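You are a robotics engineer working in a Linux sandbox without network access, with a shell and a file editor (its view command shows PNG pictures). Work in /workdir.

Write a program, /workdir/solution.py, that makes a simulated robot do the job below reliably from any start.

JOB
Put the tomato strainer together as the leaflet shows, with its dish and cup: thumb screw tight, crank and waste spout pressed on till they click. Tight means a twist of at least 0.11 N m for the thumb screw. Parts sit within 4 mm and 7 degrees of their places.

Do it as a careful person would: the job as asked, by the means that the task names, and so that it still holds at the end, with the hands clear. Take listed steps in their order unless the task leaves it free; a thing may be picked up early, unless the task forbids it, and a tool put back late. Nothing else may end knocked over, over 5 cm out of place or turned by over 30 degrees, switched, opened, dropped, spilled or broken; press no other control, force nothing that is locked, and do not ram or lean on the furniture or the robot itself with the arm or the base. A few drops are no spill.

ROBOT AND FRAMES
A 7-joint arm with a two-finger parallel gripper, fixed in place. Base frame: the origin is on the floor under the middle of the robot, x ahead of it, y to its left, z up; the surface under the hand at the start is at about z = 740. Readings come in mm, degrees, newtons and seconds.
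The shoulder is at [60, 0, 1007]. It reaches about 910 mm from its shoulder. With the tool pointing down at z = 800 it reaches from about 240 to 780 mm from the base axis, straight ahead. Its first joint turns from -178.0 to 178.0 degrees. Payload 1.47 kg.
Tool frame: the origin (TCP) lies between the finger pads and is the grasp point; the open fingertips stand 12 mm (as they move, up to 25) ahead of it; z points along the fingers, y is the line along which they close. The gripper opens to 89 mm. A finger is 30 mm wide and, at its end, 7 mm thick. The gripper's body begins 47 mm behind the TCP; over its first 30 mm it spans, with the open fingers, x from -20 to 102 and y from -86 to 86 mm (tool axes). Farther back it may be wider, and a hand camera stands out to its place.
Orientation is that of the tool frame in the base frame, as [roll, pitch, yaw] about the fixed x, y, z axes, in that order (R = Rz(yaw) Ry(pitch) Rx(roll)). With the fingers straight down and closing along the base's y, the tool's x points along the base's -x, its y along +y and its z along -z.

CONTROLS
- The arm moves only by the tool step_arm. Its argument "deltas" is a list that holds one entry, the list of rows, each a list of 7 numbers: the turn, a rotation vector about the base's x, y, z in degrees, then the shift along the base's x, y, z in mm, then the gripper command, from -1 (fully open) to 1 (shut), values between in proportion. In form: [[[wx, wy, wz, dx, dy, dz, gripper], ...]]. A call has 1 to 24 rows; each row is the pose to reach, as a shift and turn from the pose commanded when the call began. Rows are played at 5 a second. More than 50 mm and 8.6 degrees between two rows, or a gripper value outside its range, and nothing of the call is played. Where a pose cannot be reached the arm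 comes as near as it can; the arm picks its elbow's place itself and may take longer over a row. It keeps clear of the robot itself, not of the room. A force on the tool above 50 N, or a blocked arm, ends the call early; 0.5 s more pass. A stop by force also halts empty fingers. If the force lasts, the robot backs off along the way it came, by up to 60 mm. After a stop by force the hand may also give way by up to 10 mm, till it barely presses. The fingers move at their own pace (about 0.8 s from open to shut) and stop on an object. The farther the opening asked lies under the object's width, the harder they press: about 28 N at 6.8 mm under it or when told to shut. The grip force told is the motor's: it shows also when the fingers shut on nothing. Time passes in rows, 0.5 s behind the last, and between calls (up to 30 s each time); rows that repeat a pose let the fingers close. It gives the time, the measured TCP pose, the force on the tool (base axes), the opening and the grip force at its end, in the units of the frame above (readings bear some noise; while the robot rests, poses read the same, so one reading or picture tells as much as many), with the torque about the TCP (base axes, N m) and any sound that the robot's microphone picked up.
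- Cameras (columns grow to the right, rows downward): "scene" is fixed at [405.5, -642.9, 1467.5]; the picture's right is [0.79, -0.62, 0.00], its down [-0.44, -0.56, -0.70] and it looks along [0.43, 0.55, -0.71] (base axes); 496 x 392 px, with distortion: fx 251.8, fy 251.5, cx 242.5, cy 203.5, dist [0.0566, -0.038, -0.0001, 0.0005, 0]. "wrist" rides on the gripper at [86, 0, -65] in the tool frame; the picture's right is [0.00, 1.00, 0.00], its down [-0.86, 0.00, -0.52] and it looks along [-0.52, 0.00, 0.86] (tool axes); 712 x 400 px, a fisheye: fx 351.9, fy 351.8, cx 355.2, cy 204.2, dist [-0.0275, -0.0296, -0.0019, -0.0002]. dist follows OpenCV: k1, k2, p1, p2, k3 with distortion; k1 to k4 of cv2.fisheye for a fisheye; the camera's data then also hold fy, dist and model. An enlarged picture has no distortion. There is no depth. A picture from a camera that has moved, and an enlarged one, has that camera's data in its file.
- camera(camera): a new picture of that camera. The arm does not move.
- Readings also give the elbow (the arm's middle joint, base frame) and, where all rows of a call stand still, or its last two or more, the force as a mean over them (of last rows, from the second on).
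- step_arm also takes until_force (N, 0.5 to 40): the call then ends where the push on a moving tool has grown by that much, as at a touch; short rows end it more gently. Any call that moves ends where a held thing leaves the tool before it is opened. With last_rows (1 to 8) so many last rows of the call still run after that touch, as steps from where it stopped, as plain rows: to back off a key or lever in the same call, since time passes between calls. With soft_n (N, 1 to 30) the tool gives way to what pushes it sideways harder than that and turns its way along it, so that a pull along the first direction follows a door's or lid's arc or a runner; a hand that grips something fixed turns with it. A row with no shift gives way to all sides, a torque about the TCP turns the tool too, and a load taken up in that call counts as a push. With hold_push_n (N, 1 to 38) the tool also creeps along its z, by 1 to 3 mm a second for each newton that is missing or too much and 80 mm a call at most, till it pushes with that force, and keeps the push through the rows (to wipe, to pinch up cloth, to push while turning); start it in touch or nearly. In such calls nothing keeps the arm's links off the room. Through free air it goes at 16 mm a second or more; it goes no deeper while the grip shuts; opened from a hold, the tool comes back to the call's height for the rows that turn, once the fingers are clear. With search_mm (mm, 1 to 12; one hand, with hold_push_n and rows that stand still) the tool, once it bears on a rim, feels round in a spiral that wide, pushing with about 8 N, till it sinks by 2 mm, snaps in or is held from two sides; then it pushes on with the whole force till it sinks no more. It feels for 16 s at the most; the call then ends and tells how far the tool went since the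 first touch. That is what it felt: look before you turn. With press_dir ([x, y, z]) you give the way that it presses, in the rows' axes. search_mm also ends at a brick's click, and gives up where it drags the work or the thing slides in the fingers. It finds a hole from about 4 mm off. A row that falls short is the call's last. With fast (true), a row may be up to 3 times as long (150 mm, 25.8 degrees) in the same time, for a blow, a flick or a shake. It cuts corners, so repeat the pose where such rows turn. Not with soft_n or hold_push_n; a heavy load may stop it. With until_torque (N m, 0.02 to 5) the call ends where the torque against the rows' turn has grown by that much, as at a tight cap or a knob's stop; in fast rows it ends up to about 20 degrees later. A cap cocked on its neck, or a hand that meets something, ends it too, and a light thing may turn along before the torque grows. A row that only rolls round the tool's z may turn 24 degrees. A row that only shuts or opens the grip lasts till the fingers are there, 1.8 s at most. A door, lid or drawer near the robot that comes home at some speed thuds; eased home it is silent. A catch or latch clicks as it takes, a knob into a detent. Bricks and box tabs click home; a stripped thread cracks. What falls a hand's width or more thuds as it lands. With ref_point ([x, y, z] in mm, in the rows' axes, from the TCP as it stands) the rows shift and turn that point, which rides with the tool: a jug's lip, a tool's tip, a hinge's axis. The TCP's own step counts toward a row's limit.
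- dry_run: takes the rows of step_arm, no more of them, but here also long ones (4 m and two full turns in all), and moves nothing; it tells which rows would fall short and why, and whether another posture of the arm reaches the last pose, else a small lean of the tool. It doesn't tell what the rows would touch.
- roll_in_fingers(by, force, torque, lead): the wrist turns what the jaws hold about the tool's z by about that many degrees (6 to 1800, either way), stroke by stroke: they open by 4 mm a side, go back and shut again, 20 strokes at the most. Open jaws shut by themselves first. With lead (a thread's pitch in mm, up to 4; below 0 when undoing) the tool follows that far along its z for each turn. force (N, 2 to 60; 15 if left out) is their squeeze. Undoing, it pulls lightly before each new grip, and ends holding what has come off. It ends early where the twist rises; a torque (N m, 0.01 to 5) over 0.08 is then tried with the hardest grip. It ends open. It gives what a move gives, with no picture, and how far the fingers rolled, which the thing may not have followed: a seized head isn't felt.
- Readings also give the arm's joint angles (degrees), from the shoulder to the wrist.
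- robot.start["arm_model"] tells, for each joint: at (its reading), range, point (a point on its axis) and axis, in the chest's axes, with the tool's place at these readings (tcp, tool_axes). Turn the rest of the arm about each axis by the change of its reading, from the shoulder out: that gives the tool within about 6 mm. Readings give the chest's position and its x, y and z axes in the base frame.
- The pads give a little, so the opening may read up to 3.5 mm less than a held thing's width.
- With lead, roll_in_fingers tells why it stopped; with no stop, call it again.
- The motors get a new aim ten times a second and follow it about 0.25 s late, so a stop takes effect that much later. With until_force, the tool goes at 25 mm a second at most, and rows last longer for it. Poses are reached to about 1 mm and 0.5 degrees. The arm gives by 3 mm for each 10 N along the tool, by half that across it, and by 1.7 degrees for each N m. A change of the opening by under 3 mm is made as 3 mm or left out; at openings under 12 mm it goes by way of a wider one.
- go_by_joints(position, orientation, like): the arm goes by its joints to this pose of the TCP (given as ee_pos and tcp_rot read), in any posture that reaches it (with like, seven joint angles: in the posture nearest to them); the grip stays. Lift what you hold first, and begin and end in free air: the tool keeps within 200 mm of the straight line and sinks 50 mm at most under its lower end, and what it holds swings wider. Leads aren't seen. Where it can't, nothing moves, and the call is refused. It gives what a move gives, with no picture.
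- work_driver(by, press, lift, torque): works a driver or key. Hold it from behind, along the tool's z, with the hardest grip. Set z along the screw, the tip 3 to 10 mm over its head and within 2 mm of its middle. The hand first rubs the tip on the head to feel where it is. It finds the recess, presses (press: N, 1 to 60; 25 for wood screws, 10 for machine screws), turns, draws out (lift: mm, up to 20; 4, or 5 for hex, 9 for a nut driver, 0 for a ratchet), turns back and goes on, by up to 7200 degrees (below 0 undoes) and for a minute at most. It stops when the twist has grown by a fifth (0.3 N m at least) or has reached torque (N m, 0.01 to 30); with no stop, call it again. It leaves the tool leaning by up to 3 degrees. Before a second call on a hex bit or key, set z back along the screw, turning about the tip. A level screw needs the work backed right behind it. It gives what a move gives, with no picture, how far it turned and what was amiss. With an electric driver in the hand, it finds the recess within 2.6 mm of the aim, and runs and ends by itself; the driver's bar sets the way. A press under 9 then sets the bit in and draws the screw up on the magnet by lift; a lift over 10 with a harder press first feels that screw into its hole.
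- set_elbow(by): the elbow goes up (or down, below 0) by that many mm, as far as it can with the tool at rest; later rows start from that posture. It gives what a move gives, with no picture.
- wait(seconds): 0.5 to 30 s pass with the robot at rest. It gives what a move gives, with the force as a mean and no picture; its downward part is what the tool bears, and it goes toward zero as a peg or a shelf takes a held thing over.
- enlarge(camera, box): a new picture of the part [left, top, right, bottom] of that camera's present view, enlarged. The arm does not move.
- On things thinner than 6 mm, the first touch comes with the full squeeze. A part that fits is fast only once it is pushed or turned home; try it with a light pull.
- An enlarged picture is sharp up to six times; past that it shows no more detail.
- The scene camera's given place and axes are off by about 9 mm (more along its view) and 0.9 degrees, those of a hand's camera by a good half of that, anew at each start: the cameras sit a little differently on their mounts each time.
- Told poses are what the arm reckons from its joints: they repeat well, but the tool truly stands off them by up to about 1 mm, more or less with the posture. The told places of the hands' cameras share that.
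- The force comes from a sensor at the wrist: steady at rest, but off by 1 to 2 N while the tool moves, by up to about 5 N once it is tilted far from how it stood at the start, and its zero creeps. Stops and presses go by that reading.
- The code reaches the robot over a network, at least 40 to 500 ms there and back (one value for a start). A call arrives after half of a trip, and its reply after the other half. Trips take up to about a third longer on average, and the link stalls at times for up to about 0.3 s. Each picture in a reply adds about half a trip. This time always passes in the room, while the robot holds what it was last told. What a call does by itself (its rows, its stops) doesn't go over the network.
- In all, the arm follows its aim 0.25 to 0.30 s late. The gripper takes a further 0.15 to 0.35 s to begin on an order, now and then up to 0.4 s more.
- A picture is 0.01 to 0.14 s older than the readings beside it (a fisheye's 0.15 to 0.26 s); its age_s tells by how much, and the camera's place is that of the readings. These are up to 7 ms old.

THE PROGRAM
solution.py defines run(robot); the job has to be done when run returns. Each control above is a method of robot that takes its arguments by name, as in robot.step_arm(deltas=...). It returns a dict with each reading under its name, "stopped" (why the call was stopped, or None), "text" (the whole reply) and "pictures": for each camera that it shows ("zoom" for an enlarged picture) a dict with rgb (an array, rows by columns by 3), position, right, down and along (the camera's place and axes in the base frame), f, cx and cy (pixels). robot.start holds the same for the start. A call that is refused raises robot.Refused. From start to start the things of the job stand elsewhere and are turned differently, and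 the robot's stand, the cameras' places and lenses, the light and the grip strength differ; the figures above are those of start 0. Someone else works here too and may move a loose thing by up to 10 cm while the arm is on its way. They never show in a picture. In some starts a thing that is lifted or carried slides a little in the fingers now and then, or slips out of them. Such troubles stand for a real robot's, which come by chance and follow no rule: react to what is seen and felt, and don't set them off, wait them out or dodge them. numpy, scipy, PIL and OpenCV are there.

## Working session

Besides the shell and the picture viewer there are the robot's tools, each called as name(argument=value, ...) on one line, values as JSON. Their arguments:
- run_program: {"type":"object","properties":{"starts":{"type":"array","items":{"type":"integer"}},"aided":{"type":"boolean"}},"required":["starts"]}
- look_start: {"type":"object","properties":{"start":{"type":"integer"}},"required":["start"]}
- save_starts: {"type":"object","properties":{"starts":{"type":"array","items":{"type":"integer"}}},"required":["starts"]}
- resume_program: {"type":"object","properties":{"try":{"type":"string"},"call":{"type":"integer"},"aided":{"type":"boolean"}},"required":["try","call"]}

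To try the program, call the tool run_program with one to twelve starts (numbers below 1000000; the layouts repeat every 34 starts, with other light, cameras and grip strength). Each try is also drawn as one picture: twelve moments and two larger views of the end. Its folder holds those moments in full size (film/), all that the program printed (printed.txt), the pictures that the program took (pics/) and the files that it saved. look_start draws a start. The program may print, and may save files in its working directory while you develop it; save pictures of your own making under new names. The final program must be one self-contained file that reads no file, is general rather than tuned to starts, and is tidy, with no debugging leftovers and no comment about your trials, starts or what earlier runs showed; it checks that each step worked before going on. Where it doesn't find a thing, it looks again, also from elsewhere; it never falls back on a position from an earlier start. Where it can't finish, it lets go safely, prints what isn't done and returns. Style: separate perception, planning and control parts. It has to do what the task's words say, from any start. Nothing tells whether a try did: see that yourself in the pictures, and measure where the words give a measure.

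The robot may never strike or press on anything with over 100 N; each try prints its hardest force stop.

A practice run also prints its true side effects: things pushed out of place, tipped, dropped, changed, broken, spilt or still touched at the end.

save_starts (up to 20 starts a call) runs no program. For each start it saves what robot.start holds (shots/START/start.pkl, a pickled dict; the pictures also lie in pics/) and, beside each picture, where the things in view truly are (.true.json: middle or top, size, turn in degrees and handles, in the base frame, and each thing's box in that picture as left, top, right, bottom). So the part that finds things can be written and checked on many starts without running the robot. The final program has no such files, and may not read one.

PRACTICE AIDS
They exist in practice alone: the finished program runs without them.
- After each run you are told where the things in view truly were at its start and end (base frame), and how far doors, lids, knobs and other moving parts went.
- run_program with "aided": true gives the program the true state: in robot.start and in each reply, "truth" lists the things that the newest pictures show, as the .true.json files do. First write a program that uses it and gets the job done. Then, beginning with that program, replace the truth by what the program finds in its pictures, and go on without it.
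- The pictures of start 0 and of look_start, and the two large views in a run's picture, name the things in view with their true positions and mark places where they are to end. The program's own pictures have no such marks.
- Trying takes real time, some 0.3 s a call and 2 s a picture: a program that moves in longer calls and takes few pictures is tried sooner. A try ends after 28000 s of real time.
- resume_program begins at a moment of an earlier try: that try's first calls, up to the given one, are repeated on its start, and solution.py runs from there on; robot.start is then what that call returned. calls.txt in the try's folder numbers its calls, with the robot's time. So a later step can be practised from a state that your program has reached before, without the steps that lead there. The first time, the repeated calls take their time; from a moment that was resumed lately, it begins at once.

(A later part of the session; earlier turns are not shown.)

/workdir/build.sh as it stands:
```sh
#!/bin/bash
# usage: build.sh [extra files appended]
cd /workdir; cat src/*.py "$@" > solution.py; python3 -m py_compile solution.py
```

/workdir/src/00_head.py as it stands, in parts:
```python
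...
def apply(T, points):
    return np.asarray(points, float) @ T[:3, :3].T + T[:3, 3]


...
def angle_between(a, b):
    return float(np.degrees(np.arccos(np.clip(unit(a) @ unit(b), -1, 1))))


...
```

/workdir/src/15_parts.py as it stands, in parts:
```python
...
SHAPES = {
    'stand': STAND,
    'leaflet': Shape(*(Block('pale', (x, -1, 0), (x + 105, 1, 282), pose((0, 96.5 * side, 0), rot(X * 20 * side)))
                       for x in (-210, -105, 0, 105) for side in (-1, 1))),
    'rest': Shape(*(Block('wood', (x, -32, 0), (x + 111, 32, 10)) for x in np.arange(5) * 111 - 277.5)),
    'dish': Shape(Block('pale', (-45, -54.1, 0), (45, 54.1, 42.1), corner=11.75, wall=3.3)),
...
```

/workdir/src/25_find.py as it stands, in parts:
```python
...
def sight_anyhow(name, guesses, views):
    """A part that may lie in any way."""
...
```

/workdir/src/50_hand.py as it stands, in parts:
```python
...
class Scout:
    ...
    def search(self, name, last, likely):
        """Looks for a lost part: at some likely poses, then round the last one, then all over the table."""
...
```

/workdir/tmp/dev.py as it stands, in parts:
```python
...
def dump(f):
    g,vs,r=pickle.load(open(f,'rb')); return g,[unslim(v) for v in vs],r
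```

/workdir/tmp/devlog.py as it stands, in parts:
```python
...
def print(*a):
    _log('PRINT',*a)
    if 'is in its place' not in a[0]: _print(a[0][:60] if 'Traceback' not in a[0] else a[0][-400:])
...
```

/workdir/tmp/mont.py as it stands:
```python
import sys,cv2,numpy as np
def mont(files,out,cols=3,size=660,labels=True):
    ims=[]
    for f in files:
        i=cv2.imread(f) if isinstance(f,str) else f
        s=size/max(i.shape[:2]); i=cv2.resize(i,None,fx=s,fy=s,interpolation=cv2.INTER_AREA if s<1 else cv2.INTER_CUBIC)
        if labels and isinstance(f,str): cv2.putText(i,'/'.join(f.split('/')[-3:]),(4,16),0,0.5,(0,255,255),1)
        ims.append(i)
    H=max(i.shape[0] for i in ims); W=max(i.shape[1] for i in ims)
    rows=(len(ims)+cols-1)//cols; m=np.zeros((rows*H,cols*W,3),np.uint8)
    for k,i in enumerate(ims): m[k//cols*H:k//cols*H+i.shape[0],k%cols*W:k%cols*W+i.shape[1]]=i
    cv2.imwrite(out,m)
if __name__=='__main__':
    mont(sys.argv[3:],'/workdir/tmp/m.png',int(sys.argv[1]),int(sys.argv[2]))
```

```bash
cd /workdir && cut -c1-200 runs/057_start214/log.txt | head -70
```

```text
[199 0s] PRINT The dish is in its place.
[199 0s] PRINT The cup is in its place.
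[199 0s] PRINT The auger is in its place.
[199 0s] PRINT The screen is in its place.
[199 0s] PRINT The screw is in its place.
[199 0s] STEP fit bushing cpu 0
[199 0s]   grasp bushing cost 23  #0 [354. 201. 806.] lean 0>47 face 92
[204 524s]    lying bushing q=0.89 moved [-0.2 -1.   0.1] 0deg err [-0.3  0.3  0.1] (true [355.0, 183.0, 786.0] 180.0/90)
[204 524s]   grasp bushing cost 24  #0 [354. 200. 806.] lean 0>92 face 92
[208 532s]   took bushing gap 29.9 4.3
[210 533s]    held bushing q=0.92 gap 29.9 change [-0.  -0.   0.1 -0.2  0.   0. ] err [-0.1 -0.   0.8] (true [354.0, 183.0, 831.0] -9.0/90)
[210 533s]    carry line [354. 183.] h76 > [467. 248.] h62 > [570. 209.] h134
[212 537s]    step_arm stopped in row 5: the held thing left the tool; the commanded pose is now the measured one [] F [0.1 0.1 0.4] gap 27.1
[213 538s] PRINT Trouble with the bushing: the bushing slipped out of the fingers.
[213 538s]  search bushing [549.7 207.3 875.3] 0
[232 564s]    lying bushing q=1.00 moved [-0.5 -1.   0.1] 1deg err [-0.3 -0.3  0.6] (true [495.0, 221.0, 750.0] -81.0/0)
[232 564s]    lying bushing q=0.13 moved [-13.8 -25.6   0.7] 180deg err [-2.8 -4.5 36.7] (true [495.0, 221.0, 750.0] -81.0/0)
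[232 564s]    lying bushing q=0.29 moved [-4.3 30.1 -0.4] 180deg err [-1.3  4.6  5.6] (true [495.0, 221.0, 750.0] -81.0/0)
[232 564s]    lying bushing q=0.99 moved [  0.3  -0.  -20.9] 180deg err [-0.3 -0.3  0.6] (true [495.0, 221.0, 750.0] -81.0/0)
[232 564s]    lying bushing q=0.99 moved [-0.2  0.1  0.1] 0deg err [-0.3 -0.3  0.6] (true [495.0, 221.0, 750.0] -81.0/0)
[232 564s]    lying bushing q=0.99 moved [-0.2  0.1  0.1] 0deg err [-0.3 -0.3  0.6] (true [495.0, 221.0, 750.0] -81.0/0)
[232 564s]    lying bushing q=0.81 moved [  2.6  -0.3 -28.5] 180deg err [ 0.2 -0.5  1.6] (true [495.0, 221.0, 750.0] -81.0/0)
[232 564s]    lying bushing q=0.99 moved [-0.3  0.   0.1] 1deg err [-0.3 -0.3  0.6] (true [495.0, 221.0, 750.0] -81.0/0)
[232 564s]    lying bushing q=0.33 moved [-0.2  0.4  0.9] 0deg err [-3.6  0.3  8.2] (true [495.0, 221.0, 750.0] -81.0/0)
[232 564s]    lying bushing q=0.39 moved [0.1 0.7 0.2] 2deg err [2.5 0.3 2.5] (true [495.0, 221.0, 750.0] -81.0/0)
[232 564s]    lying bushing q=0.36 moved [ -2.3  23.1 -18.2] 180deg err [-0.8  3.1  2.2] (true [495.0, 221.0, 750.0] -81.0/0)
[232 564s]    anyhow bushing q=1.00 z [0.0, -0.0, 1.0] err [-0.3 -0.3  0.6] (true [495.0, 221.0, 750.0] -81.0/0)
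[232 564s]    confirm bushing [495.1 221.7 740. ] True
[232 564s]   grasp bushing cost 235  #4 [492. 232. 776.] lean 60>-76 face -76
[238 604s]    lying bushing q=0.99 moved [-0.2 -0.1 -0.1] 1deg err [-0.6 -0.4  0.5] (true [495.0, 221.0, 750.0] -81.0/0)
[238 604s]   grasp bushing cost 237  #4 [492. 232. 776.] lean 60>-76 face -76
[241 628s]    step_arm stopped in row 3: the held thing left the tool; the commanded pose is now the measured one [] F [0.4 1.  0.3] gap 29.2
[244 632s]   took bushing gap 29.2 7.1
[246 633s]    held bushing q=0.94 gap 29.2 change [-0.3  0.1  0.5  0.1  0.1 -0.2] err [-0.1 -0.7 -0.1] (true [495.0, 221.0, 780.0] -82.0/0)
[246 633s]   laying bushing [463. 272. 768.] lean 30>-120 face 60
[246 633s]    carry line [495. 220.] h29 > [438. 338.] h47 > [474. 376.] h36 > [450. 250.] h39
[251 648s]    step_arm stopped in row 11: force  [] F [0.3 0.6 0.5] gap 29.2
[253 651s] STEP keep screen cpu 54
[255 652s]    TRUTH moved bushing [495.0, 221.0, 780.0] -> [449.0, 250.0, 755.0] -30.0 90
[255 652s]    seated screen q=0.00 offsets [1.1 0.1 2.1] in stand [ 51.1   0.1 105.4] err [ 0.  -0.1  0.7] (true [570.0, 14.0, 843.0] 14.0/92)
[260 660s]    seated screen q=0.88 offsets [0.7 0.3 2.9] in stand [ 50.7   0.2 105.5] err [0.2 0.3 0.1] (true [570.0, 14.0, 843.0] 14.0/92)
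[260 660s]   grasp bushing cost 21  #0 [459. 264. 776.] lean 0>60 face 60
[265 668s]    lying bushing q=0.91 moved [-1.4  1.6 -0.3] 1deg err [0.3 0.5 0.7] (true [449.0, 250.0, 755.0] -30.0/90)
[265 668s]   grasp bushing cost 26  #0 [458. 265. 775.] lean 0>-121 face 59
[269 676s]   took bushing gap 29.2 4.9
[271 677s]    TRUTH moved bushing [449.0, 250.0, 755.0] -> [449.0, 250.0, 785.0] -31.0 90
[271 677s]    held bushing q=0.93 gap 29.2 change [ 0.4  0.1  0.2  0.1 -0.1  0.1] err [0.5 0.1 0.1] (true [449.0, 250.0, 785.0] -31.0/90)
[271 677s]    carry line [450. 250.] h29 > [570. 209.] h134
[274 681s]    TRUTH moved bushing [449.0, 250.0, 785.0] -> [570.0, 209.0, 890.0] 1.0 90
[274 681s]    stand from here [-0.1  0.1 -0.2]
[277 684s]    TRUTH moved bushing [570.0, 209.0, 890.0] -> [570.0, 209.0, 845.0] 1.0 90
[277 684s]    held bushing q=0.92 gap 29.2 change [-0.   0.1  0.   0.2  0.   0. ] err [-0.1  0.7  0.1] (true [570.0, 209.0, 845.0] 1.0/90)
[279 693s]   push bushing True short by 0.1 [570. 179. 865.] lean 0>-45 face 89 F [-0.6  4.6 -0.7] gap 30.8 j [ 32.  20. -14. 109.   6.  51. -74.]
[283 698s]    TRUTH moved bushing [570.0, 209.0, 845.0] -> [570.0, 162.0, 844.0] -12.0 93
[283 698s]    seated bushing q=0.91 offsets [1.3 0.8 3.2] in stand [-32.3  -0.2 104.9] err [0.  0.8 0.7] (true [570.0, 162.0, 844.0] -12.0/93)
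[283 698s] PRINT The bushing is in its place.
[283 698s] STEP keep dish cpu 58
[285 699s]    seated dish q=0.93 offsets [-1.1  1.7  0.3] in stand [125.7  -0.3  12.9] err [-0.6  0.4 -0.7] (true [570.0, -6.0, 775.0] 90.0/0)
[285 699s] STEP keep cup cpu 58
[289 706s]    seated cup q=1.00 offsets [0.9 1.  0. ] in stand [212.4   0.9  14.9] err [-0.5 -0.4  1.2] (true [571.0, -92.0, 780.0] 84.0/0)
[289 706s] STEP fit crank cpu 59
[289 706s]   grasp crank cost 13  #44 [398. 287. 769.] lean 0>111 face 21
[295 717s]    lying crank q=0.82 moved [-0.5 -1.8 -0. ] 1deg err [-0.6  0.1  0. ] (true [393.0, 298.0, 751.0] -159.0/90)
[295 717s]   grasp crank cost 13  #44 [398. 285. 769.] lean 0>133 face 20
[299 725s]   took crank gap 6.9 28.3
[301 726s]    held crank q=0.90 gap 6.9 change [ 0.1 -0.1  0.3  0.5 -0.2  0.4] err [-0.5  0.4  0.2] (true [393.0, 298.0, 781.0] -159.0/90)
[301 726s]    carry line [393. 298.] h30 > [543. 236.] h187 > [603. 236.] h122
[305 733s]    stand from here [-0.3  0.  -0.3]
[308 737s]    held crank q=0.91 gap 6.9 change [ 0.1  0.  -0.   0.1 -0.   0.1] err [ 0.3  1.  -0.5] (true [603.0, 235.0, 836.0] -180.0/90)
[314 750s]   push crank False short by -1.1 [608. 194. 853.] lean 15>-178 face 1 F [ 8.1 24.  -4.5] gap 7.1 j [18. 39. -1. 79.  6. 76. 15.]
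```

```bash
cd /workdir && cut -c1-200 runs/057_start214/log.txt | tail -n +70; cat tmp/score.py
```

```text
[314 750s]   push crank False short by -1.1 [608. 194. 853.] lean 15>-178 face 1 F [ 8.1 24.  -4.5] gap 7.1 j [18. 39. -1. 79.  6. 76. 15.]
[315 751s]    SHORT [608. 221. 854.] lean 14>179 face 1 got [608. 204. 852.] lean 16>-176 face 1 [20. 41. -1. 75.  5. 79. 16.] clock: 751.3 ee_pos: [607.9, 203.8, 852.2] tcp_rot: [179.2, 15.5, 0.8] ft
[317 754s]   laying crank [751. 136. 769.] lean 1>-84 face 1
[317 754s]    carry line [602. 236.] h121 > [618. 261.] h98 > [750. 150.] h40
[321 770s]    step_arm stopped in row 13: force  [] F [-0.3  0.6  0.2] gap 6.9
[323 773s] STEP keep screen cpu 69
[328 780s]    TRUTH moved crank [603.0, 235.0, 836.0] -> [750.0, 150.0, 751.0] -179.0 90
[328 780s]    seated screen q=0.88 offsets [3.7 0.3 3.8] in stand [ 53.8  -0.5 105.8] err [0.1 0.3 0.6] (true [570.0, 11.0, 842.0] 12.0/93)
[332 787s]    seated screen q=0.91 offsets [3.8 0.7 3.4] in stand [ 53.8  -0.1 105. ] err [0.3 0.2 0.1] (true [570.0, 11.0, 842.0] 12.0/93)
[332 787s]   grasp screen cost 18  #0 [570.   3. 856.] lean 3>90 face -90
[332 787s]    hidden screen 0.28
[337 795s]    lying screen q=0.88 moved [-0.  -0.  -0.3] 0deg err [ 0.2  0.2 -0.2] (true [570.0, 11.0, 842.0] 12.0/93)
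[337 795s]   grasp screen cost 18  #0 [570.   3. 855.] lean 3>90 face -90
[340 802s]   took screen gap 37.3 28.0
[342 803s]    held screen q=0.81 gap 37.3 change [ 0.1 -0.2  0.1 -0.   0.  -0.1] err [ 0.7  0.1 -0.3] (true [570.0, 11.0, 842.0] 12.0/93)
[343 806s]    SHORT [570.  14. 859.] lean 0>90 face -91 got [570.   8. 858.] lean 0>-91 face -91 [ -5.  15.   6. 117.  -2.  48.  94.] clock: 806.5 ee_pos: [569.9, 8.4, 858.4] tcp_rot: [180.0, -0.2, -9
[343 806s]   push screen True short by 0.2 [570.   9. 859.] lean 0>90 face -91 F [-0.4 -6.8 -1.6] gap 37.3 j [ -5.  15.   6. 117.  -2.  48.  94.]
[345 810s]    SHORT [570.   8. 918.] lean 0>-91 face -91 got [569.  13. 920.] lean 0>-91 face -91 [ -4.  10.   6. 112.  -2.  57.  94.] clock: 810.1 ee_pos: [569.4, 13.4, 919.5] tcp_rot: [180.0, -0.2, 
[347 811s]    seated screen q=0.84 offsets [1.4 0.8 3.2] in stand [ 51.4   0.2 104.8] err [-0.1  0.6  0.1] (true [570.0, 13.0, 842.0] 11.0/93)
[355 824s]    seated screen q=0.92 offsets [1.3 0.7 3.2] in stand [ 51.3   0.3 105. ] err [0.1 0.7 0.3] (true [570.0, 13.0, 842.0] 11.0/93)
[355 824s]   grasp screen cost 17  #0 [570.   6. 856.] lean 3>90 face -90
[355 824s]    hidden screen 0.38
[360 831s]    lying screen q=0.87 moved [ 0.  -0.1 -0.2] 0deg err [ 0.1  0.7 -0.1] (true [570.0, 13.0, 842.0] 11.0/93)
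[360 831s]   grasp screen cost 17  #0 [570.   6. 855.] lean 3>90 face -90
[363 838s]   took screen gap 36.8 27.9
[365 839s]    held screen q=0.86 gap 36.8 change [ 0.   0.1 -0.4 -0.   0.1  0.1] err [-0.2  0.6  0.2] (true [570.0, 13.0, 842.0] 12.0/93)
[366 843s]    SHORT [567.  13. 859.] lean 12>2 face -90 got [568.   8. 858.] lean 12>0 face -90 [ 22.   9. -20. 130.   6.  29.  87.] clock: 842.8 ee_pos: [567.5, 8.1, 858.2] tcp_rot: [-167.8, 0.1, -90
[366 843s]   push screen True short by -0.2 [567.   8. 859.] lean 12>2 face -90 F [-1.  -7.2 -0.6] gap 36.8 j [ 22.   9. -20. 130.   6.  29.  87.]
[368 846s]    SHORT [568.   8. 918.] lean 12>0 face -90 got [567.  13. 919.] lean 12>0 face -90 [ 22.   3. -21. 126.   1.  39.  91.] clock: 846.5 ee_pos: [567.2, 12.8, 919.2] tcp_rot: [-167.7, 0.1, -9
[376 862s]    seated screen q=0.90 offsets [0.7 1.3 2.1] in stand [ 50.7   0.4 106.6] err [0.3 0.3 1.9] (true [570.0, 14.0, 843.0] 4.0/92)
[376 862s] STEP keep bushing cpu 79
[378 863s]    seated bushing q=0.84 offsets [4.  1.  3.6] in stand [-35.    0.5 104.8] err [ 0.6 -0.5  0.6] (true [570.0, 166.0, 844.0] -5.0/93)
[382 871s]    seated bushing q=0.99 offsets [4.6 1.2 3.5] in stand [-35.6   0.5 104.6] err [0.5 0.  0.4] (true [570.0, 166.0, 844.0] -5.0/93)
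[386 877s]    seated bushing q=0.99 offsets [4.6 1.1 3.6] in stand [-35.7   0.5 104.6] err [0.5 0.1 0.4] (true [570.0, 166.0, 844.0] -5.0/93)
[386 877s]   grasp bushing cost 22  #0 [570. 184. 863.] lean 3>-89 face 91
[386 877s]    hidden bushing 0.28
[390 883s]    lying bushing q=0.89 moved [-0.2  0.3 -0.3] 0deg err [0.3 0.4 0.1] (true [570.0, 166.0, 844.0] -5.0/93)
[390 883s]   grasp bushing cost 23  #0 [570. 185. 863.] lean 3>-90 face 90
[393 890s]   took bushing gap 32.0 11.0
[395 891s]    held bushing q=0.91 gap 32.0 change [ 0.8  0.3 -1.   0.  -0.3  1.2] err [-0.4  1.1  1.2] (true [571.0, 166.0, 844.0] -6.0/93)
[396 924s]    SHORT [570. 174. 864.] lean 1>90 face 91 got [570. 179. 865.] lean 1>91 face 91 [ 18.  20.   2. 109.   0.  51. -72.] clock: 924.4 ee_pos: [569.9, 178.9, 864.6] tcp_rot: [-180.0, -0.6, 91
[396 924s]   push bushing True short by 1.4 [570. 177. 864.] lean 1>90 face 91 F [ 0.5  6.4 -0.9] gap 32.0 j [ 18.  20.   2. 109.   0.  51. -72.]
[398 928s]    SHORT [570. 179. 925.] lean 1>91 face 91 got [570. 174. 925.] lean 1>91 face 91 [ 17.  15.   2. 105.   0.  60. -73.] clock: 928.1 ee_pos: [570.4, 174.1, 925.0] tcp_rot: [-180.0, -0.6, 91
[400 929s]    seated bushing q=0.90 offsets [1.4 0.7 3.2] in stand [-32.4   0.1 104.9] err [0.2 0.8 0.8] (true [570.0, 162.0, 844.0] -5.0/93)
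[400 929s]   grasp crank cost 21  #44 [751. 136. 769.] lean 0>117 face 0
[405 936s]    lying crank q=0.87 moved [ 0.6 -0.6  0.1] 0deg err [0.  0.4 0.2] (true [750.0, 150.0, 751.0] -179.0/90)
[405 936s]   grasp crank cost 22  #44 [751. 136. 769.] lean 0>112 face 1
[409 944s]   took crank gap 6.9 28.0
[411 945s]    TRUTH moved crank [750.0, 150.0, 751.0] -> [750.0, 151.0, 782.0] -180.0 90
[411 945s]    held crank q=0.93 gap 6.9 change [ 0.1 -0.   0.2  0.6 -0.3  0.7] err [-0.6  0.3 -0.3] (true [750.0, 151.0, 782.0] -180.0/90)
[411 945s]    carry line [749. 151.] h30 > [655. 266.] h72 > [603. 236.] h121
[415 950s]    TRUTH moved crank [750.0, 151.0, 782.0] -> [603.0, 236.0, 881.0] -180.0 90
[415 950s]    stand from here [-0.1  0.1 -0.3]
[418 953s]    TRUTH moved crank [603.0, 236.0, 881.0] -> [603.0, 236.0, 836.0] -180.0 90
[418 953s]    held crank q=0.92 gap 6.9 change [-0.  -0.  -0.   0.1 -0.   0.2] err [-0.1  0.2  0.2] (true [603.0, 236.0, 836.0] -180.0/90)
[419 959s]    step_arm None ['heard: snap'] F [ 0.2  4.3 -1.6] gap 6.9
[420 960s]   push crank True short by -0.6 [609. 194. 853.] lean 15>-178 face 1 F [-0.6  8.5 -2.1] gap 6.9 j [22. 40. -7. 77.  8. 78. 13.]
[422 964s]    SHORT [608. 194. 912.] lean 15>-179 face 0 got [609. 188. 912.] lean 15>-177 face 1 [22. 37. -7. 72.  7. 85. 14.] clock: 963.7 ee_pos: [609.4, 188.2, 912.5] tcp_rot: [179.4, 14.7, 0.8] f
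[425 975s]    TRUTH moved crank [603.0, 236.0, 836.0] -> [570.0, 209.0, 810.0] 177.0 90
[425 975s]    seated crank q=0.97 offsets [0.7 1.5 0.1] in stand [-53.7  -0.6 103.4] err [-0.2  0.7 -0.1] (true [570.0, 209.0, 810.0] 177.0/90)
[425 975s] STEP hang_crank crank cpu 119
[425 975s]   hang crank 0.2
[425 975s]   hung True 0.2
[425 975s] PRINT The crank is in its place.
[425 975s] STEP fit spout cpu 119
[425 975s] stopped for dev
[425 975s] END cpu 119
# python3 tmp/score.py 044  -> one line per start from the dev logs
import glob,re,sys
for f in sorted(glob.glob(f'/workdir/runs/{sys.argv[1]}_start*/log.txt')):
    L=open(f).read().splitlines()
    tr=[l.split('PRINT ')[1][:70] for l in L if 'PRINT' in l and 'in its place' not in l]
    lev=[l.split('levelled')[1].strip() for l in L if 'levelled' in l]
    ns=sum('seated spout' in l for l in L)
    pf=[re.search(r'push (\w+)',l).group(1) for l in L if re.search(r'push \w+ False',l)]
    odd=[l[:110] for l in L if 'SWING off' in l or 'REFUSED' in l or 'blocked' in l or 'above' in l or 'thud' in l or 'crack' in l or 'pop' in l]
    print(f.split('/')[-2],L[-1].split(']')[0],'failed pushes',pf,'lays',sum(' laying ' in l for l in L),'spout',ns,lev,tr)
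    for o in odd[:4]: print('     ',o)
```

```bash
cd /workdir/tmp && cat > flip3.py <<'EOF'
from dev import *
import re
for f in sorted(glob.glob('/workdir/runs/0[3-5]*/d*_any_*.pkl')):
    name=f.split('_')[-1][:-4]
    if name not in sys.argv[1:]: continue
    try: g,vs,r=dump(f)
    except Exception as e: print(f,'skip',e); continue
    n=int(re.search(r'/d(\d+)_',f).group(1))
    line=[l for l in open(os.path.dirname(f)+'/log.txt') if l.startswith(f'[{n} ') and 'anyhow' in l]
    q,T=sight_anyhow(name,g,vs)
    print(f[14:],f'old {r[0]:.2f} new {q:.2f}',apply(T,SHAPES[name].centre),T[:3,2],'turn',round(angle_between(T[:3,2],r[1][:3,2])),line[-1].split('(true')[-1].strip() if line else '')
EOF
OMP_NUM_THREADS=1 timeout 560 python3 flip3.py bushing spout
```

```text
(no output)
```

```bash
cd /workdir/tmp && ls /workdir/runs/*/d*_any_*.pkl | sed 's/.*runs.//' | tr '\n' ' '; sed -i "s#/workdir/runs/0\[3-5\]\*/d#/workdir/runs/0*/d#; s#name=f.split('_')\[-1\]\[:-4\]#name=f.rsplit('_',1)[-1][:-4]#" flip3.py; cat flip3.py | head -5; OMP_NUM_THREADS=1 timeout 560 python3 flip3.py bushing spout
```

```text
022_start3/d0286_any_bushing.pkl 022_start7/d0250_any_crank.pkl 023_start2/d0298_any_hopper.pkl 023_start5/d0336_any_crank.pkl 023_start8/d0236_any_hopper.pkl 023_start8/d0372_any_crank.pkl 023_start8/d0387_any_crank.pkl 023_start8/d0401_any_crank.pkl 025_start10/d0053_any_dish.pkl 025_start10/d0172_any_screw.pkl 025_start10/d0187_any_screw.pkl 025_start10/d0207_any_screw.pkl 025_start10/d0228_any_screw.pkl 025_start11/d0150_any_screw.pkl 025_start11/d0167_any_screw.pkl 025_start11/d0182_any_screw.pkl 025_start11/d0201_any_screw.pkl 025_start11/d0220_any_screw.pkl 025_start11/d0239_any_screw.pkl 025_start11/d0258_any_screw.pkl 025_start12/d0053_any_dish.pkl 025_start12/d0231_any_screw.pkl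 025_start12/d0250_any_screw.pkl 028_start11/d0176_any_screw.pkl 028_start12/d0250_any_crank.pkl 029_start14/d0217_any_bushing.pkl 029_start14/d0247_any_bushing.pkl 029_start14/d0277_any_bushing.pkl 029_start15/d0140_any_screw.pkl 029_start16/d0235_any_bushing.pkl 029_start19/d0052_any_dish.pkl 029_start5/d0173_any_screw.pkl 029_start5/d0213_any_screw.pkl 029_start5/d0253_any_screw.pkl 031_start0/d0059_any_dish.pkl 031_start0/d0126_any_cup.pkl 031_start0/d0185_any_auger.pkl 031_start0/d0254_any_screen.pkl 031_start0/d0266_any_screen.pkl 031_start0/d0393_any_plunger.pkl 031_start0/d0444_any_bushing.pkl 031_start0/d0458_any_bushing.pkl 031_start0/d0472_any_bushing.pkl 031_start0/d0487_any_bushing.pkl 031_start0/d0502_any_bushing.pkl 031_start0/d0517_any_bushing.pkl 031_start0/d0531_any_bushing.pkl 031_start0/d0546_any_bushing.pkl 031_start0/d0560_any_bushing.pkl 031_start0/d0574_any_bushing.pkl 031_start0/d0589_any_bushing.pkl 031_start0/d0606_any_bushing.pkl 031_start0/d0622_any_bushing.pkl 031_start0/d0636_any_bushing.pkl 031_start0/d0651_any_bushing.pkl 031_start0/d0665_any_bushing.pkl 031_start0/d0683_any_bushing.pkl 031_start0/d0764_any_crank.pkl 031_start0/d0877_any_crank.pkl 031_start0/d1137_any_crank.pkl 031_start0/d1152_any_crank.pkl 031_start0/d1167_any_crank.pkl 031_start0/d1180_any_crank.pkl 031_start0/d1193_any_crank.pkl 031_start0/d1213_any_crank.pkl 031_start0/d1227_any_crank.pkl 031_start0/d1240_any_crank.pkl 031_start0/d1413_any_spout.pkl 031_start0/d1468_any_spout.pkl 031_start0/d1566_any_spout.pkl 031_start0/d1603_any_spout.pkl 031_start0/d1641_any_spout.pkl 031_start1/d0111_any_auger.pkl 031_start1/d0171_any_screen.pkl 031_start1/d0240_any_screw.pkl 031_start1/d0344_any_plunger.pkl 031_start1/d0395_any_bushing.pkl 031_start1/d0410_any_bushing.pkl 031_start1/d0670_any_crank.pkl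 031_start1/d0682_any_crank.pkl 031_start1/d0695_any_crank.pkl 031_start1/d0708_any_crank.pkl 031_start1/d0721_any_crank.pkl 031_start1/d0734_any_crank.pkl 031_start1/d0747_any_crank.pkl 031_start1/d0760_any_crank.pkl 031_start1/d0774_any_crank.pkl 031_start1/d0941_any_spout.pkl 031_start1/d1188_any_hopper.pkl 031_start1/d1217_any_hopper.pkl 031_start1/d1237_any_hopper.pkl 031_start1/d1240_any_hopper.pkl 031_start1/d1256_any_hopper.pkl 031_start1/d1271_any_hopper.pkl 031_start1/d1282_any_hopper.pkl 031_start1/d1301_any_hopper.pkl 031_start1/d1314_any_hopper.pkl 031_start1/d1330_any_hopper.pkl 031_start1/d1347_any_hopper.pkl 031_start1/d1364_any_hopper.pkl 031_start1/d1380_any_hopper.pkl 031_start1/d1398_any_hopper.pkl 031_start1/d1407_any_hopper.pkl 031_start1/d1422_any_hopper.pkl 031_start1/d1438_any_hopper.pkl 031_start1/d1453_any_hopper.pkl 031_start1/d1502_any_plunger.pkl 031_start1/d1514_any_plunger.pkl 031_start1/d1554_any_plunger.pkl 031_start1/d1593_any_plunger.pkl 031_start1/d1605_any_plunger.pkl 031_start1/d1617_any_plunger.pkl 031_start1/d1635_any_plunger.pkl 031_start1/d1651_any_plunger.pkl 031_start1/d1660_any_plunger.pkl 031_start1/d1676_any_plunger.pkl 031_start1/d1693_any_plunger.pkl 031_start1/d1706_any_plunger.pkl 031_start1/d1716_any_plunger.pkl 031_start1/d1732_any_plunger.pkl 031_start1/d1744_any_plunger.pkl 031_start1/d1756_any_plunger.pkl 031_start1/d1774_any_plunger.pkl 031_start1/d1790_any_plunger.pkl 031_start1/d1799_any_plunger.pkl 031_start1/d1815_any_plunger.pkl 031_start1/d1836_any_plunger.pkl 031_start1/d1848_any_plunger.pkl 031_start1/d1860_any_plunger.pkl 031_start1/d1878_any_plunger.pkl 031_start1/d1894_any_plunger.pkl 031_start1/d1903_any_plunger.pkl 031_start1/d1919_any_plunger.pkl 031_start2/d0124_any_cup.pkl 031_start2/d0166_any_auger.pkl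 031_start2/d0279_any_screw.pkl 031_start2/d0387_any_bushing.pkl 031_start2/d0402_any_bushing.pkl 031_start2/d0474_any_crank.pkl 031_start2/d0487_any_crank.pkl 031_start2/d0499_any_crank.pkl 031_start2/d0508_any_crank.pkl 031_start2/d0522_any_crank.pkl 031_start2/d0536_any_crank.pkl 031_start2/d0550_any_crank.pkl 031_start2/d0563_any_crank.pkl 031_start2/d0576_any_crank.pkl 031_start2/d0585_any_crank.pkl 031_start2/d0599_any_crank.pkl 031_start2/d0613_any_crank.pkl 031_start2/d0627_any_crank.pkl 031_start2/d0640_any_crank.pkl 031_start2/d0655_any_crank.pkl 031_start2/d0670_any_crank.pkl 031_start2/d0684_any_crank.pkl 031_start2/d0698_any_crank.pkl 031_start2/d0711_any_crank.pkl 031_start2/d0724_any_crank.pkl 031_start2/d0738_any_crank.pkl 031_start2/d0753_any_crank.pkl 031_start2/d0768_any_crank.pkl 031_start2/d0782_any_crank.pkl 031_start2/d0999_any_plunger.pkl 031_start4/d0089_any_cup.pkl 031_start4/d0170_any_auger.pkl 031_start4/d0182_any_auger.pkl 031_start4/d0250_any_screen.pkl 031_start4/d0324_any_screw.pkl 031_start4/d0380_any_bushing.pkl 031_start4/d0396_any_bushing.pkl 031_start4/d0446_any_bushing.pkl 031_start4/d0456_any_bushing.pkl 031_start4/d0466_any_bushing.pkl 031_start4/d0476_any_bushing.pkl 031_start4/d0486_any_bushing.pkl 031_start4/d0523_any_crank.pkl 031_start4/d1182_any_spout.pkl 031_start4/d1297_any_plunger.pkl 031_start6/d0061_any_dish.pkl 031_start6/d0115_any_cup.pkl 031_start6/d0127_any_cup.pkl 031_start6/d0208_any_auger.pkl 031_start6/d0277_any_screen.pkl 031_start6/d0349_any_screw.pkl 031_start6/d0448_any_hopper.pkl 031_start6/d0499_any_bushing.pkl 031_start6/d0574_any_bushing.pkl 031_start6/d0584_any_bushing.pkl 031_start6/d0594_any_bushing.pkl 031_start6/d0604_any_bushing.pkl 031_start6/d0641_any_crank.pkl 031_start6/d1393_any_spout.pkl 031_start6/d1510_any_plunger.pkl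 031_start7/d0095_any_cup.pkl 031_start7/d0112_any_cup.pkl 031_start7/d0167_any_auger.pkl 031_start7/d0233_any_screen.pkl 031_start7/d0382_any_bushing.pkl 031_start7/d0405_any_bushing.pkl 031_start7/d0632_any_crank.pkl 031_start7/d0648_any_crank.pkl 031_start7/d0664_any_crank.pkl 031_start7/d0680_any_crank.pkl 031_start7/d0696_any_crank.pkl 031_start7/d0712_any_crank.pkl 031_start7/d0728_any_crank.pkl 031_start7/d0744_any_crank.pkl 031_start7/d0911_any_spout.pkl 031_start7/d1164_any_hopper.pkl 031_start7/d1175_any_hopper.pkl 031_start7/d1189_any_hopper.pkl 031_start7/d1202_any_hopper.pkl 031_start7/d1216_any_hopper.pkl 031_start7/d1229_any_hopper.pkl 031_start7/d1247_any_hopper.pkl 031_start7/d1258_any_hopper.pkl 031_start7/d1278_any_hopper.pkl 031_start7/d1291_any_hopper.pkl 031_start7/d1323_any_hopper.pkl 031_start7/d1334_any_hopper.pkl 031_start7/d1348_any_hopper.pkl 031_start7/d1359_any_hopper.pkl 031_start7/d1373_any_hopper.pkl 031_start7/d1386_any_hopper.pkl 031_start7/d1402_any_hopper.pkl 031_start7/d1415_any_hopper.pkl 031_start7/d1431_any_hopper.pkl 031_start7/d1451_any_hopper.pkl 031_start7/d1465_any_hopper.pkl 031_start7/d1497_any_hopper.pkl 031_start7/d1512_any_hopper.pkl 031_start7/d1523_any_hopper.pkl 031_start7/d1537_any_hopper.pkl 031_start7/d1550_any_hopper.pkl 031_start7/d1563_any_hopper.pkl 031_start7/d1576_any_hopper.pkl 031_start7/d1594_any_hopper.pkl 031_start7/d1607_any_hopper.pkl 031_start7/d1627_any_hopper.pkl 031_start7/d1638_any_hopper.pkl 031_start7/d1669_any_hopper.pkl 031_start7/d1680_any_hopper.pkl 031_start7/d1695_any_hopper.pkl 031_start7/d1706_any_hopper.pkl 031_start7/d1720_any_hopper.pkl 031_start7/d1733_any_hopper.pkl 031_start7/d1747_any_hopper.pkl 031_start7/d1760_any_hopper.pkl 031_start7/d1778_any_hopper.pkl 031_start7/d1789_any_hopper.pkl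 031_start7/d1809_any_hopper.pkl 031_start7/d1822_any_hopper.pkl 031_start7/d1854_any_hopper.pkl 031_start7/d1869_any_hopper.pkl 031_start7/d1880_any_hopper.pkl 031_start7/d1894_any_hopper.pkl 031_start7/d1907_any_hopper.pkl 031_start7/d1921_any_hopper.pkl 031_start7/d1934_any_hopper.pkl 031_start7/d1952_any_hopper.pkl 031_start7/d1965_any_hopper.pkl 031_start7/d1985_any_hopper.pkl 031_start7/d1999_any_hopper.pkl 031_start7/d2031_any_hopper.pkl 031_start7/d2042_any_hopper.pkl 031_start7/d2056_any_hopper.pkl 031_start7/d2067_any_hopper.pkl 031_start7/d2081_any_hopper.pkl 031_start7/d2094_any_hopper.pkl 031_start7/d2108_any_hopper.pkl 031_start7/d2121_any_hopper.pkl 031_start7/d2139_any_hopper.pkl 031_start7/d2150_any_hopper.pkl 031_start7/d2170_any_hopper.pkl 031_start7/d2183_any_hopper.pkl 031_start7/d2215_any_hopper.pkl 031_start7/d2226_any_hopper.pkl 031_start7/d2240_any_hopper.pkl 031_start7/d2251_any_hopper.pkl 031_start7/d2265_any_hopper.pkl 031_start7/d2278_any_hopper.pkl 031_start7/d2292_any_hopper.pkl 031_start7/d2305_any_hopper.pkl 031_start7/d2321_any_hopper.pkl 031_start7/d2341_any_hopper.pkl 031_start7/d2355_any_hopper.pkl 031_start7/d2387_any_hopper.pkl 031_start7/d2399_any_hopper.pkl 031_start7/d2440_any_plunger.pkl 031_start7/d2480_any_plunger.pkl 031_start7/d2499_any_plunger.pkl 031_start7/d2542_any_plunger.pkl 031_start7/d2578_any_plunger.pkl 031_start7/d2603_any_plunger.pkl 031_start7/d2622_any_plunger.pkl 031_start7/d2665_any_plunger.pkl 031_start7/d2684_any_plunger.pkl 031_start7/d2712_any_plunger.pkl 031_start7/d2737_any_plunger.pkl 031_start7/d2756_any_plunger.pkl 031_start7/d2784_any_plunger.pkl 031_start7/d2809_any_plunger.pkl 031_start7/d2845_any_plunger.pkl 037_start0/d0179_any_screw.pkl 037_start15/d0268_any_crank.pkl 037_start16/d0127_any_screen.pkl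 037_start16/d0186_any_screw.pkl 037_start16/d0312_any_bushing.pkl 037_start19/d0307_any_hopper.pkl 037_start19/d0371_any_plunger.pkl 037_start5/d0370_any_plunger.pkl 040_start12/d0241_any_crank.pkl 040_start12/d0267_any_crank.pkl 040_start12/d0324_any_crank.pkl 040_start12/d0403_any_spout.pkl 040_start12/d0504_any_plunger.pkl 040_start3/d0234_any_bushing.pkl 040_start47/d0182_any_screen.pkl 040_start47/d0260_any_plunger.pkl 040_start47/d0397_any_crank.pkl 040_start47/d0409_any_crank.pkl 040_start47/d0421_any_crank.pkl 040_start47/d0433_any_crank.pkl 040_start47/d0445_any_crank.pkl 040_start47/d0461_any_crank.pkl 040_start47/d0476_any_crank.pkl 040_start47/d0495_any_crank.pkl 040_start47/d0671_any_screen.pkl 040_start47/d0855_any_hopper.pkl 040_start48/d0102_any_auger.pkl 040_start48/d0139_any_auger.pkl 040_start48/d0202_any_screen.pkl 040_start48/d0284_any_screw.pkl 040_start48/d0401_any_crank.pkl 040_start48/d0541_any_plunger.pkl 040_start50/d0076_any_cup.pkl 040_start50/d0286_any_bushing.pkl 040_start9/d0105_any_auger.pkl 040_start9/d0257_any_bushing.pkl 040_start9/d0418_any_plunger.pkl 041_start38/d0128_any_screen.pkl 041_start38/d0253_any_crank.pkl 041_start38/d0274_any_crank.pkl 041_start39/d0238_any_bushing.pkl 041_start51/d0146_any_screw.pkl 041_start51/d0165_any_screw.pkl 041_start52/d0217_any_crank.pkl 042_start39/d0370_any_spout.pkl 042_start39/d0387_any_spout.pkl 042_start39/d0401_any_spout.pkl 042_start39/d0425_any_spout.pkl 042_start39/d0461_any_spout.pkl 042_start39/d0479_any_spout.pkl 042_start39/d0492_any_spout.pkl 042_start39/d0506_any_spout.pkl 042_start39/d0526_any_spout.pkl 042_start39/d0562_any_spout.pkl 042_start39/d0579_any_spout.pkl 042_start39/d0619_any_spout.pkl 042_start39/d0637_any_spout.pkl 042_start39/d0670_any_spout.pkl 044_start69/d0097_any_cup.pkl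 044_start73/d0256_any_crank.pkl 044_start76/d0241_any_bushing.pkl 044_start77/d0446_any_spout.pkl 044_start80/d0079_any_cup.pkl 044_start82/d0347_any_plunger.pkl 044_start83/d0165_any_screw.pkl 044_start83/d0405_any_plunger.pkl 044_start83/d0424_any_plunger.pkl 044_start83/d0442_any_plunger.pkl 044_start83/d0453_any_plunger.pkl 044_start83/d0468_any_plunger.pkl 044_start83/d0484_any_plunger.pkl 044_start83/d0515_any_plunger.pkl 044_start83/d0532_any_plunger.pkl 044_start83/d0550_any_plunger.pkl 044_start83/d0562_any_plunger.pkl 044_start83/d0578_any_plunger.pkl 044_start83/d0587_any_plunger.pkl 046_start104/d0222_any_crank.pkl 046_start106/d0053_any_dish.pkl 046_start106/d0230_any_bushing.pkl 046_start111/d0155_any_screw.pkl 046_start119/d0124_any_screen.pkl 046_start120/d0052_any_dish.pkl 049_start22/d0045_any_dish.pkl 049_start22/d0057_any_dish.pkl 049_start56/d0044_any_dish.pkl 049_start56/d0057_any_dish.pkl 049_start56/d0070_any_dish.pkl 049_start56/d0083_any_dish.pkl 049_start56/d0094_any_dish.pkl 049_start56/d0106_any_dish.pkl 049_start56/d0116_any_dish.pkl 049_start59/d0151_any_screw.pkl 049_start59/d0175_any_screw.pkl 049_start59/d0191_any_screw.pkl 049_start60/d0085_any_cup.pkl 051_start142/d0241_any_crank.pkl 051_start144/d0175_any_screw.pkl 053_start151/d0154_any_screw.pkl 053_start151/d0233_any_hopper.pkl 053_start155/d0159_any_screw.pkl 054_start165/d0201_any_hopper.pkl 054_start165/d0214_any_hopper.pkl 054_start165/d0234_any_hopper.pkl 054_start165/d0259_any_hopper.pkl 054_start165/d0284_any_hopper.pkl 054_start165/d0311_any_hopper.pkl 054_start165/d0361_any_bushing.pkl 054_start167/d0249_any_crank.pkl 054_start167/d0364_any_hopper.pkl 054_start180/d0353_any_plunger.pkl 054_start183/d0082_any_cup.pkl 055_start165/d0193_any_hopper.pkl 055_start165/d0222_any_hopper.pkl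 056_start205/d0169_any_screw.pkl 056_start209/d0220_any_hopper.pkl 056_start210/d0341_any_hopper.pkl 056_start210/d0392_any_hopper.pkl 056_start210/d0450_any_plunger.pkl 056_start213/d0203_any_hopper.pkl 056_start214/d0232_any_bushing.pkl 056_start214/d0304_any_crank.pkl 057_start214/d0232_any_bushing.pkl from dev import *
import re
for f in sorted(glob.glob('/workdir/runs/0*/d*_any_*.pkl')):
    name=f.rsplit('_',1)[-1][:-4]
    if name not in sys.argv[1:]: continue
```

```bash
cd /workdir/tmp && cat mont.py | tail -5; sed -i "s#/workdir/runs/0\*/d#/workdir/runs/0[45]*/d#" flip3.py; (OMP_NUM_THREADS=1 timeout 500 python3 -u flip3.py bushing spout; echo rc $?) 2>&1 | cut -c1-170 | head -40
```

```text
    rows=(len(ims)+cols-1)//cols; m=np.zeros((rows*H,cols*W,3),np.uint8)
    for k,i in enumerate(ims): m[k//cols*H:k//cols*H+i.shape[0],k%cols*W:k%cols*W+i.shape[1]]=i
    cv2.imwrite(out,m)
if __name__=='__main__':
    mont(sys.argv[3:],'/workdir/tmp/m.png',int(sys.argv[1]),int(sys.argv[2]))
040_start12/d0403_any_spout.pkl old 0.97 new 0.97 [ 431.   -202.09  786.01] [ 0.15 -0.99  0.  ] turn 0 [431.0, -202.0, 786.0] -171.0/90)
040_start3/d0234_any_bushing.pkl old 0.93 new 0.95 [591.94 373.44 752.18] [0.2  0.75 0.63] turn 0 [592.0, 375.0, 753.0] 100.0/51)
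040_start50/d0286_any_bushing.pkl old 0.87 new 0.93 [416.9  176.95 786.59] [0.03 1.   0.  ] turn 0 [417.0, 178.0, 787.0] -7.0/90)
040_start9/d0257_any_bushing.pkl old 0.88 new 0.95 [457.59 233.48 755.76] [ 0.05  1.   -0.01] turn 0 [457.0, 234.0, 755.0] -2.0/90)
041_start39/d0238_any_bushing.pkl old 0.86 new 0.91 [481.4  317.31 786.45] [ 0.03  1.   -0.01] turn 0 [481.0, 318.0, 786.0] -19.0/90)
042_start39/d0370_any_spout.pkl old 0.39 new 0.39 [573.31  41.5  770.18] [-0.98 -0.08 -0.16] turn 0 [622.0, 56.0, 829.0] 19.0/95)
042_start39/d0387_any_spout.pkl old 0.51 new 0.45 [622.7   49.81 828.71] [0.09 0.83 0.56] turn 65 [622.0, 56.0, 829.0] 19.0/95)
042_start39/d0401_any_spout.pkl old 0.61 new 0.61 [602.21 116.07 767.61] [ 0.98 -0.02 -0.18] turn 0 [622.0, 56.0, 829.0] 19.0/95)
042_start39/d0425_any_spout.pkl old 0.89 new 0.89 [622.74  56.3  829.36] [ 0.02 -1.   -0.09] turn 0 [622.0, 56.0, 829.0] 19.0/95)
042_start39/d0461_any_spout.pkl old 0.39 new 0.39 [595.43  41.9  793.28] [ 0.89  0.04 -0.46] turn 0 [620.0, 53.0, 827.0] 30.0/95)
042_start39/d0479_any_spout.pkl old 0.87 new 0.87 [543.82  43.03 802.74] [ 0.93  0.   -0.37] turn 0 [620.0, 53.0, 827.0] 30.0/95)
042_start39/d0492_any_spout.pkl old 0.80 new 0.80 [657.56 149.19 763.65] [-0.01 -1.   -0.  ] turn 0 [620.0, 53.0, 827.0] 30.0/95)
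042_start39/d0506_any_spout.pkl old 0.45 new 0.45 [618.22  80.58 777.26] [0.28 0.88 0.39] turn 0 [620.0, 53.0, 827.0] 30.0/95)
042_start39/d0526_any_spout.pkl old 0.98 new 0.98 [620.56  53.06 827.77] [ 0.01 -1.   -0.09] turn 0 [620.0, 53.0, 827.0] 30.0/95)
042_start39/d0562_any_spout.pkl old 0.41 new 0.41 [534.68  40.95 776.94] [ 0.8   0.05 -0.6 ] turn 0 [619.0, 57.0, 828.0] 59.0/95)
042_start39/d0579_any_spout.pkl old 0.98 new 0.98 [619.    56.33 828.52] [-0.01 -1.   -0.08] turn 0 [619.0, 57.0, 828.0] 59.0/95)
042_start39/d0619_any_spout.pkl old 0.53 new 0.48 [539.68  32.61 765.21] [-0.    0.07  1.  ] turn 91 [619.0, 48.0, 826.0] 69.0/96)
042_start39/d0637_any_spout.pkl old 0.95 new 0.95 [618.98  47.55 826.33] [ 0.   -0.99 -0.1 ] turn 0 [619.0, 48.0, 826.0] 69.0/96)
042_start39/d0670_any_spout.pkl old 0.92 new 0.92 [588.63  -4.1  815.48] [-0.22 -0.97 -0.12] turn 0 [588.0, -4.0, 815.0] 168.0/97)
044_start76/d0241_any_bushing.pkl old 0.83 new 0.89 [480.07 322.95 785.52] [-0.03  1.   -0.01] turn 0 [479.0, 324.0, 786.0] -2.0/90)
044_start77/d0446_any_spout.pkl old 0.96 new 0.96 [ 400.95 -272.78  786.07] [-0.06 -1.    0.  ] turn 0 [400.0, -272.0, 786.0] -4.0/90)
046_start106/d0230_any_bushing.pkl old 0.91 new 0.95 [529.01 324.62 753.19] [-0.12 -0.78  0.61] turn 0 [529.0, 325.0, 753.0] 23.0/52)
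054_start165/d0361_any_bushing.pkl old 0.83 new 0.91 [379.17 135.26 786.29] [-0.15  0.99 -0.02] turn 0 [380.0, 135.0, 786.0] -174.0/91)
056_start214/d0232_any_bushing.pkl old 0.86 new 0.78 [516.65 348.51 750.85] [ 0.01 -0.   -1.  ] turn 179 [517.0, 348.0, 750.0] 83.0/180)
057_start214/d0232_any_bushing.pkl old 1.00 new 1.00 [494.65 220.7  750.62] [ 0. -0.  1.] turn 0 [495.0, 221.0, 750.0] -81.0/0)
rc 0
```

```bash
cd /workdir && cp -r src src_bak35 && ./build.sh tmp/devlog.py && df -h /workdir | tail -1 && du -sh runs
```

```text
/dev/vda        252G   21G   61G  26% /
20G	runs
```

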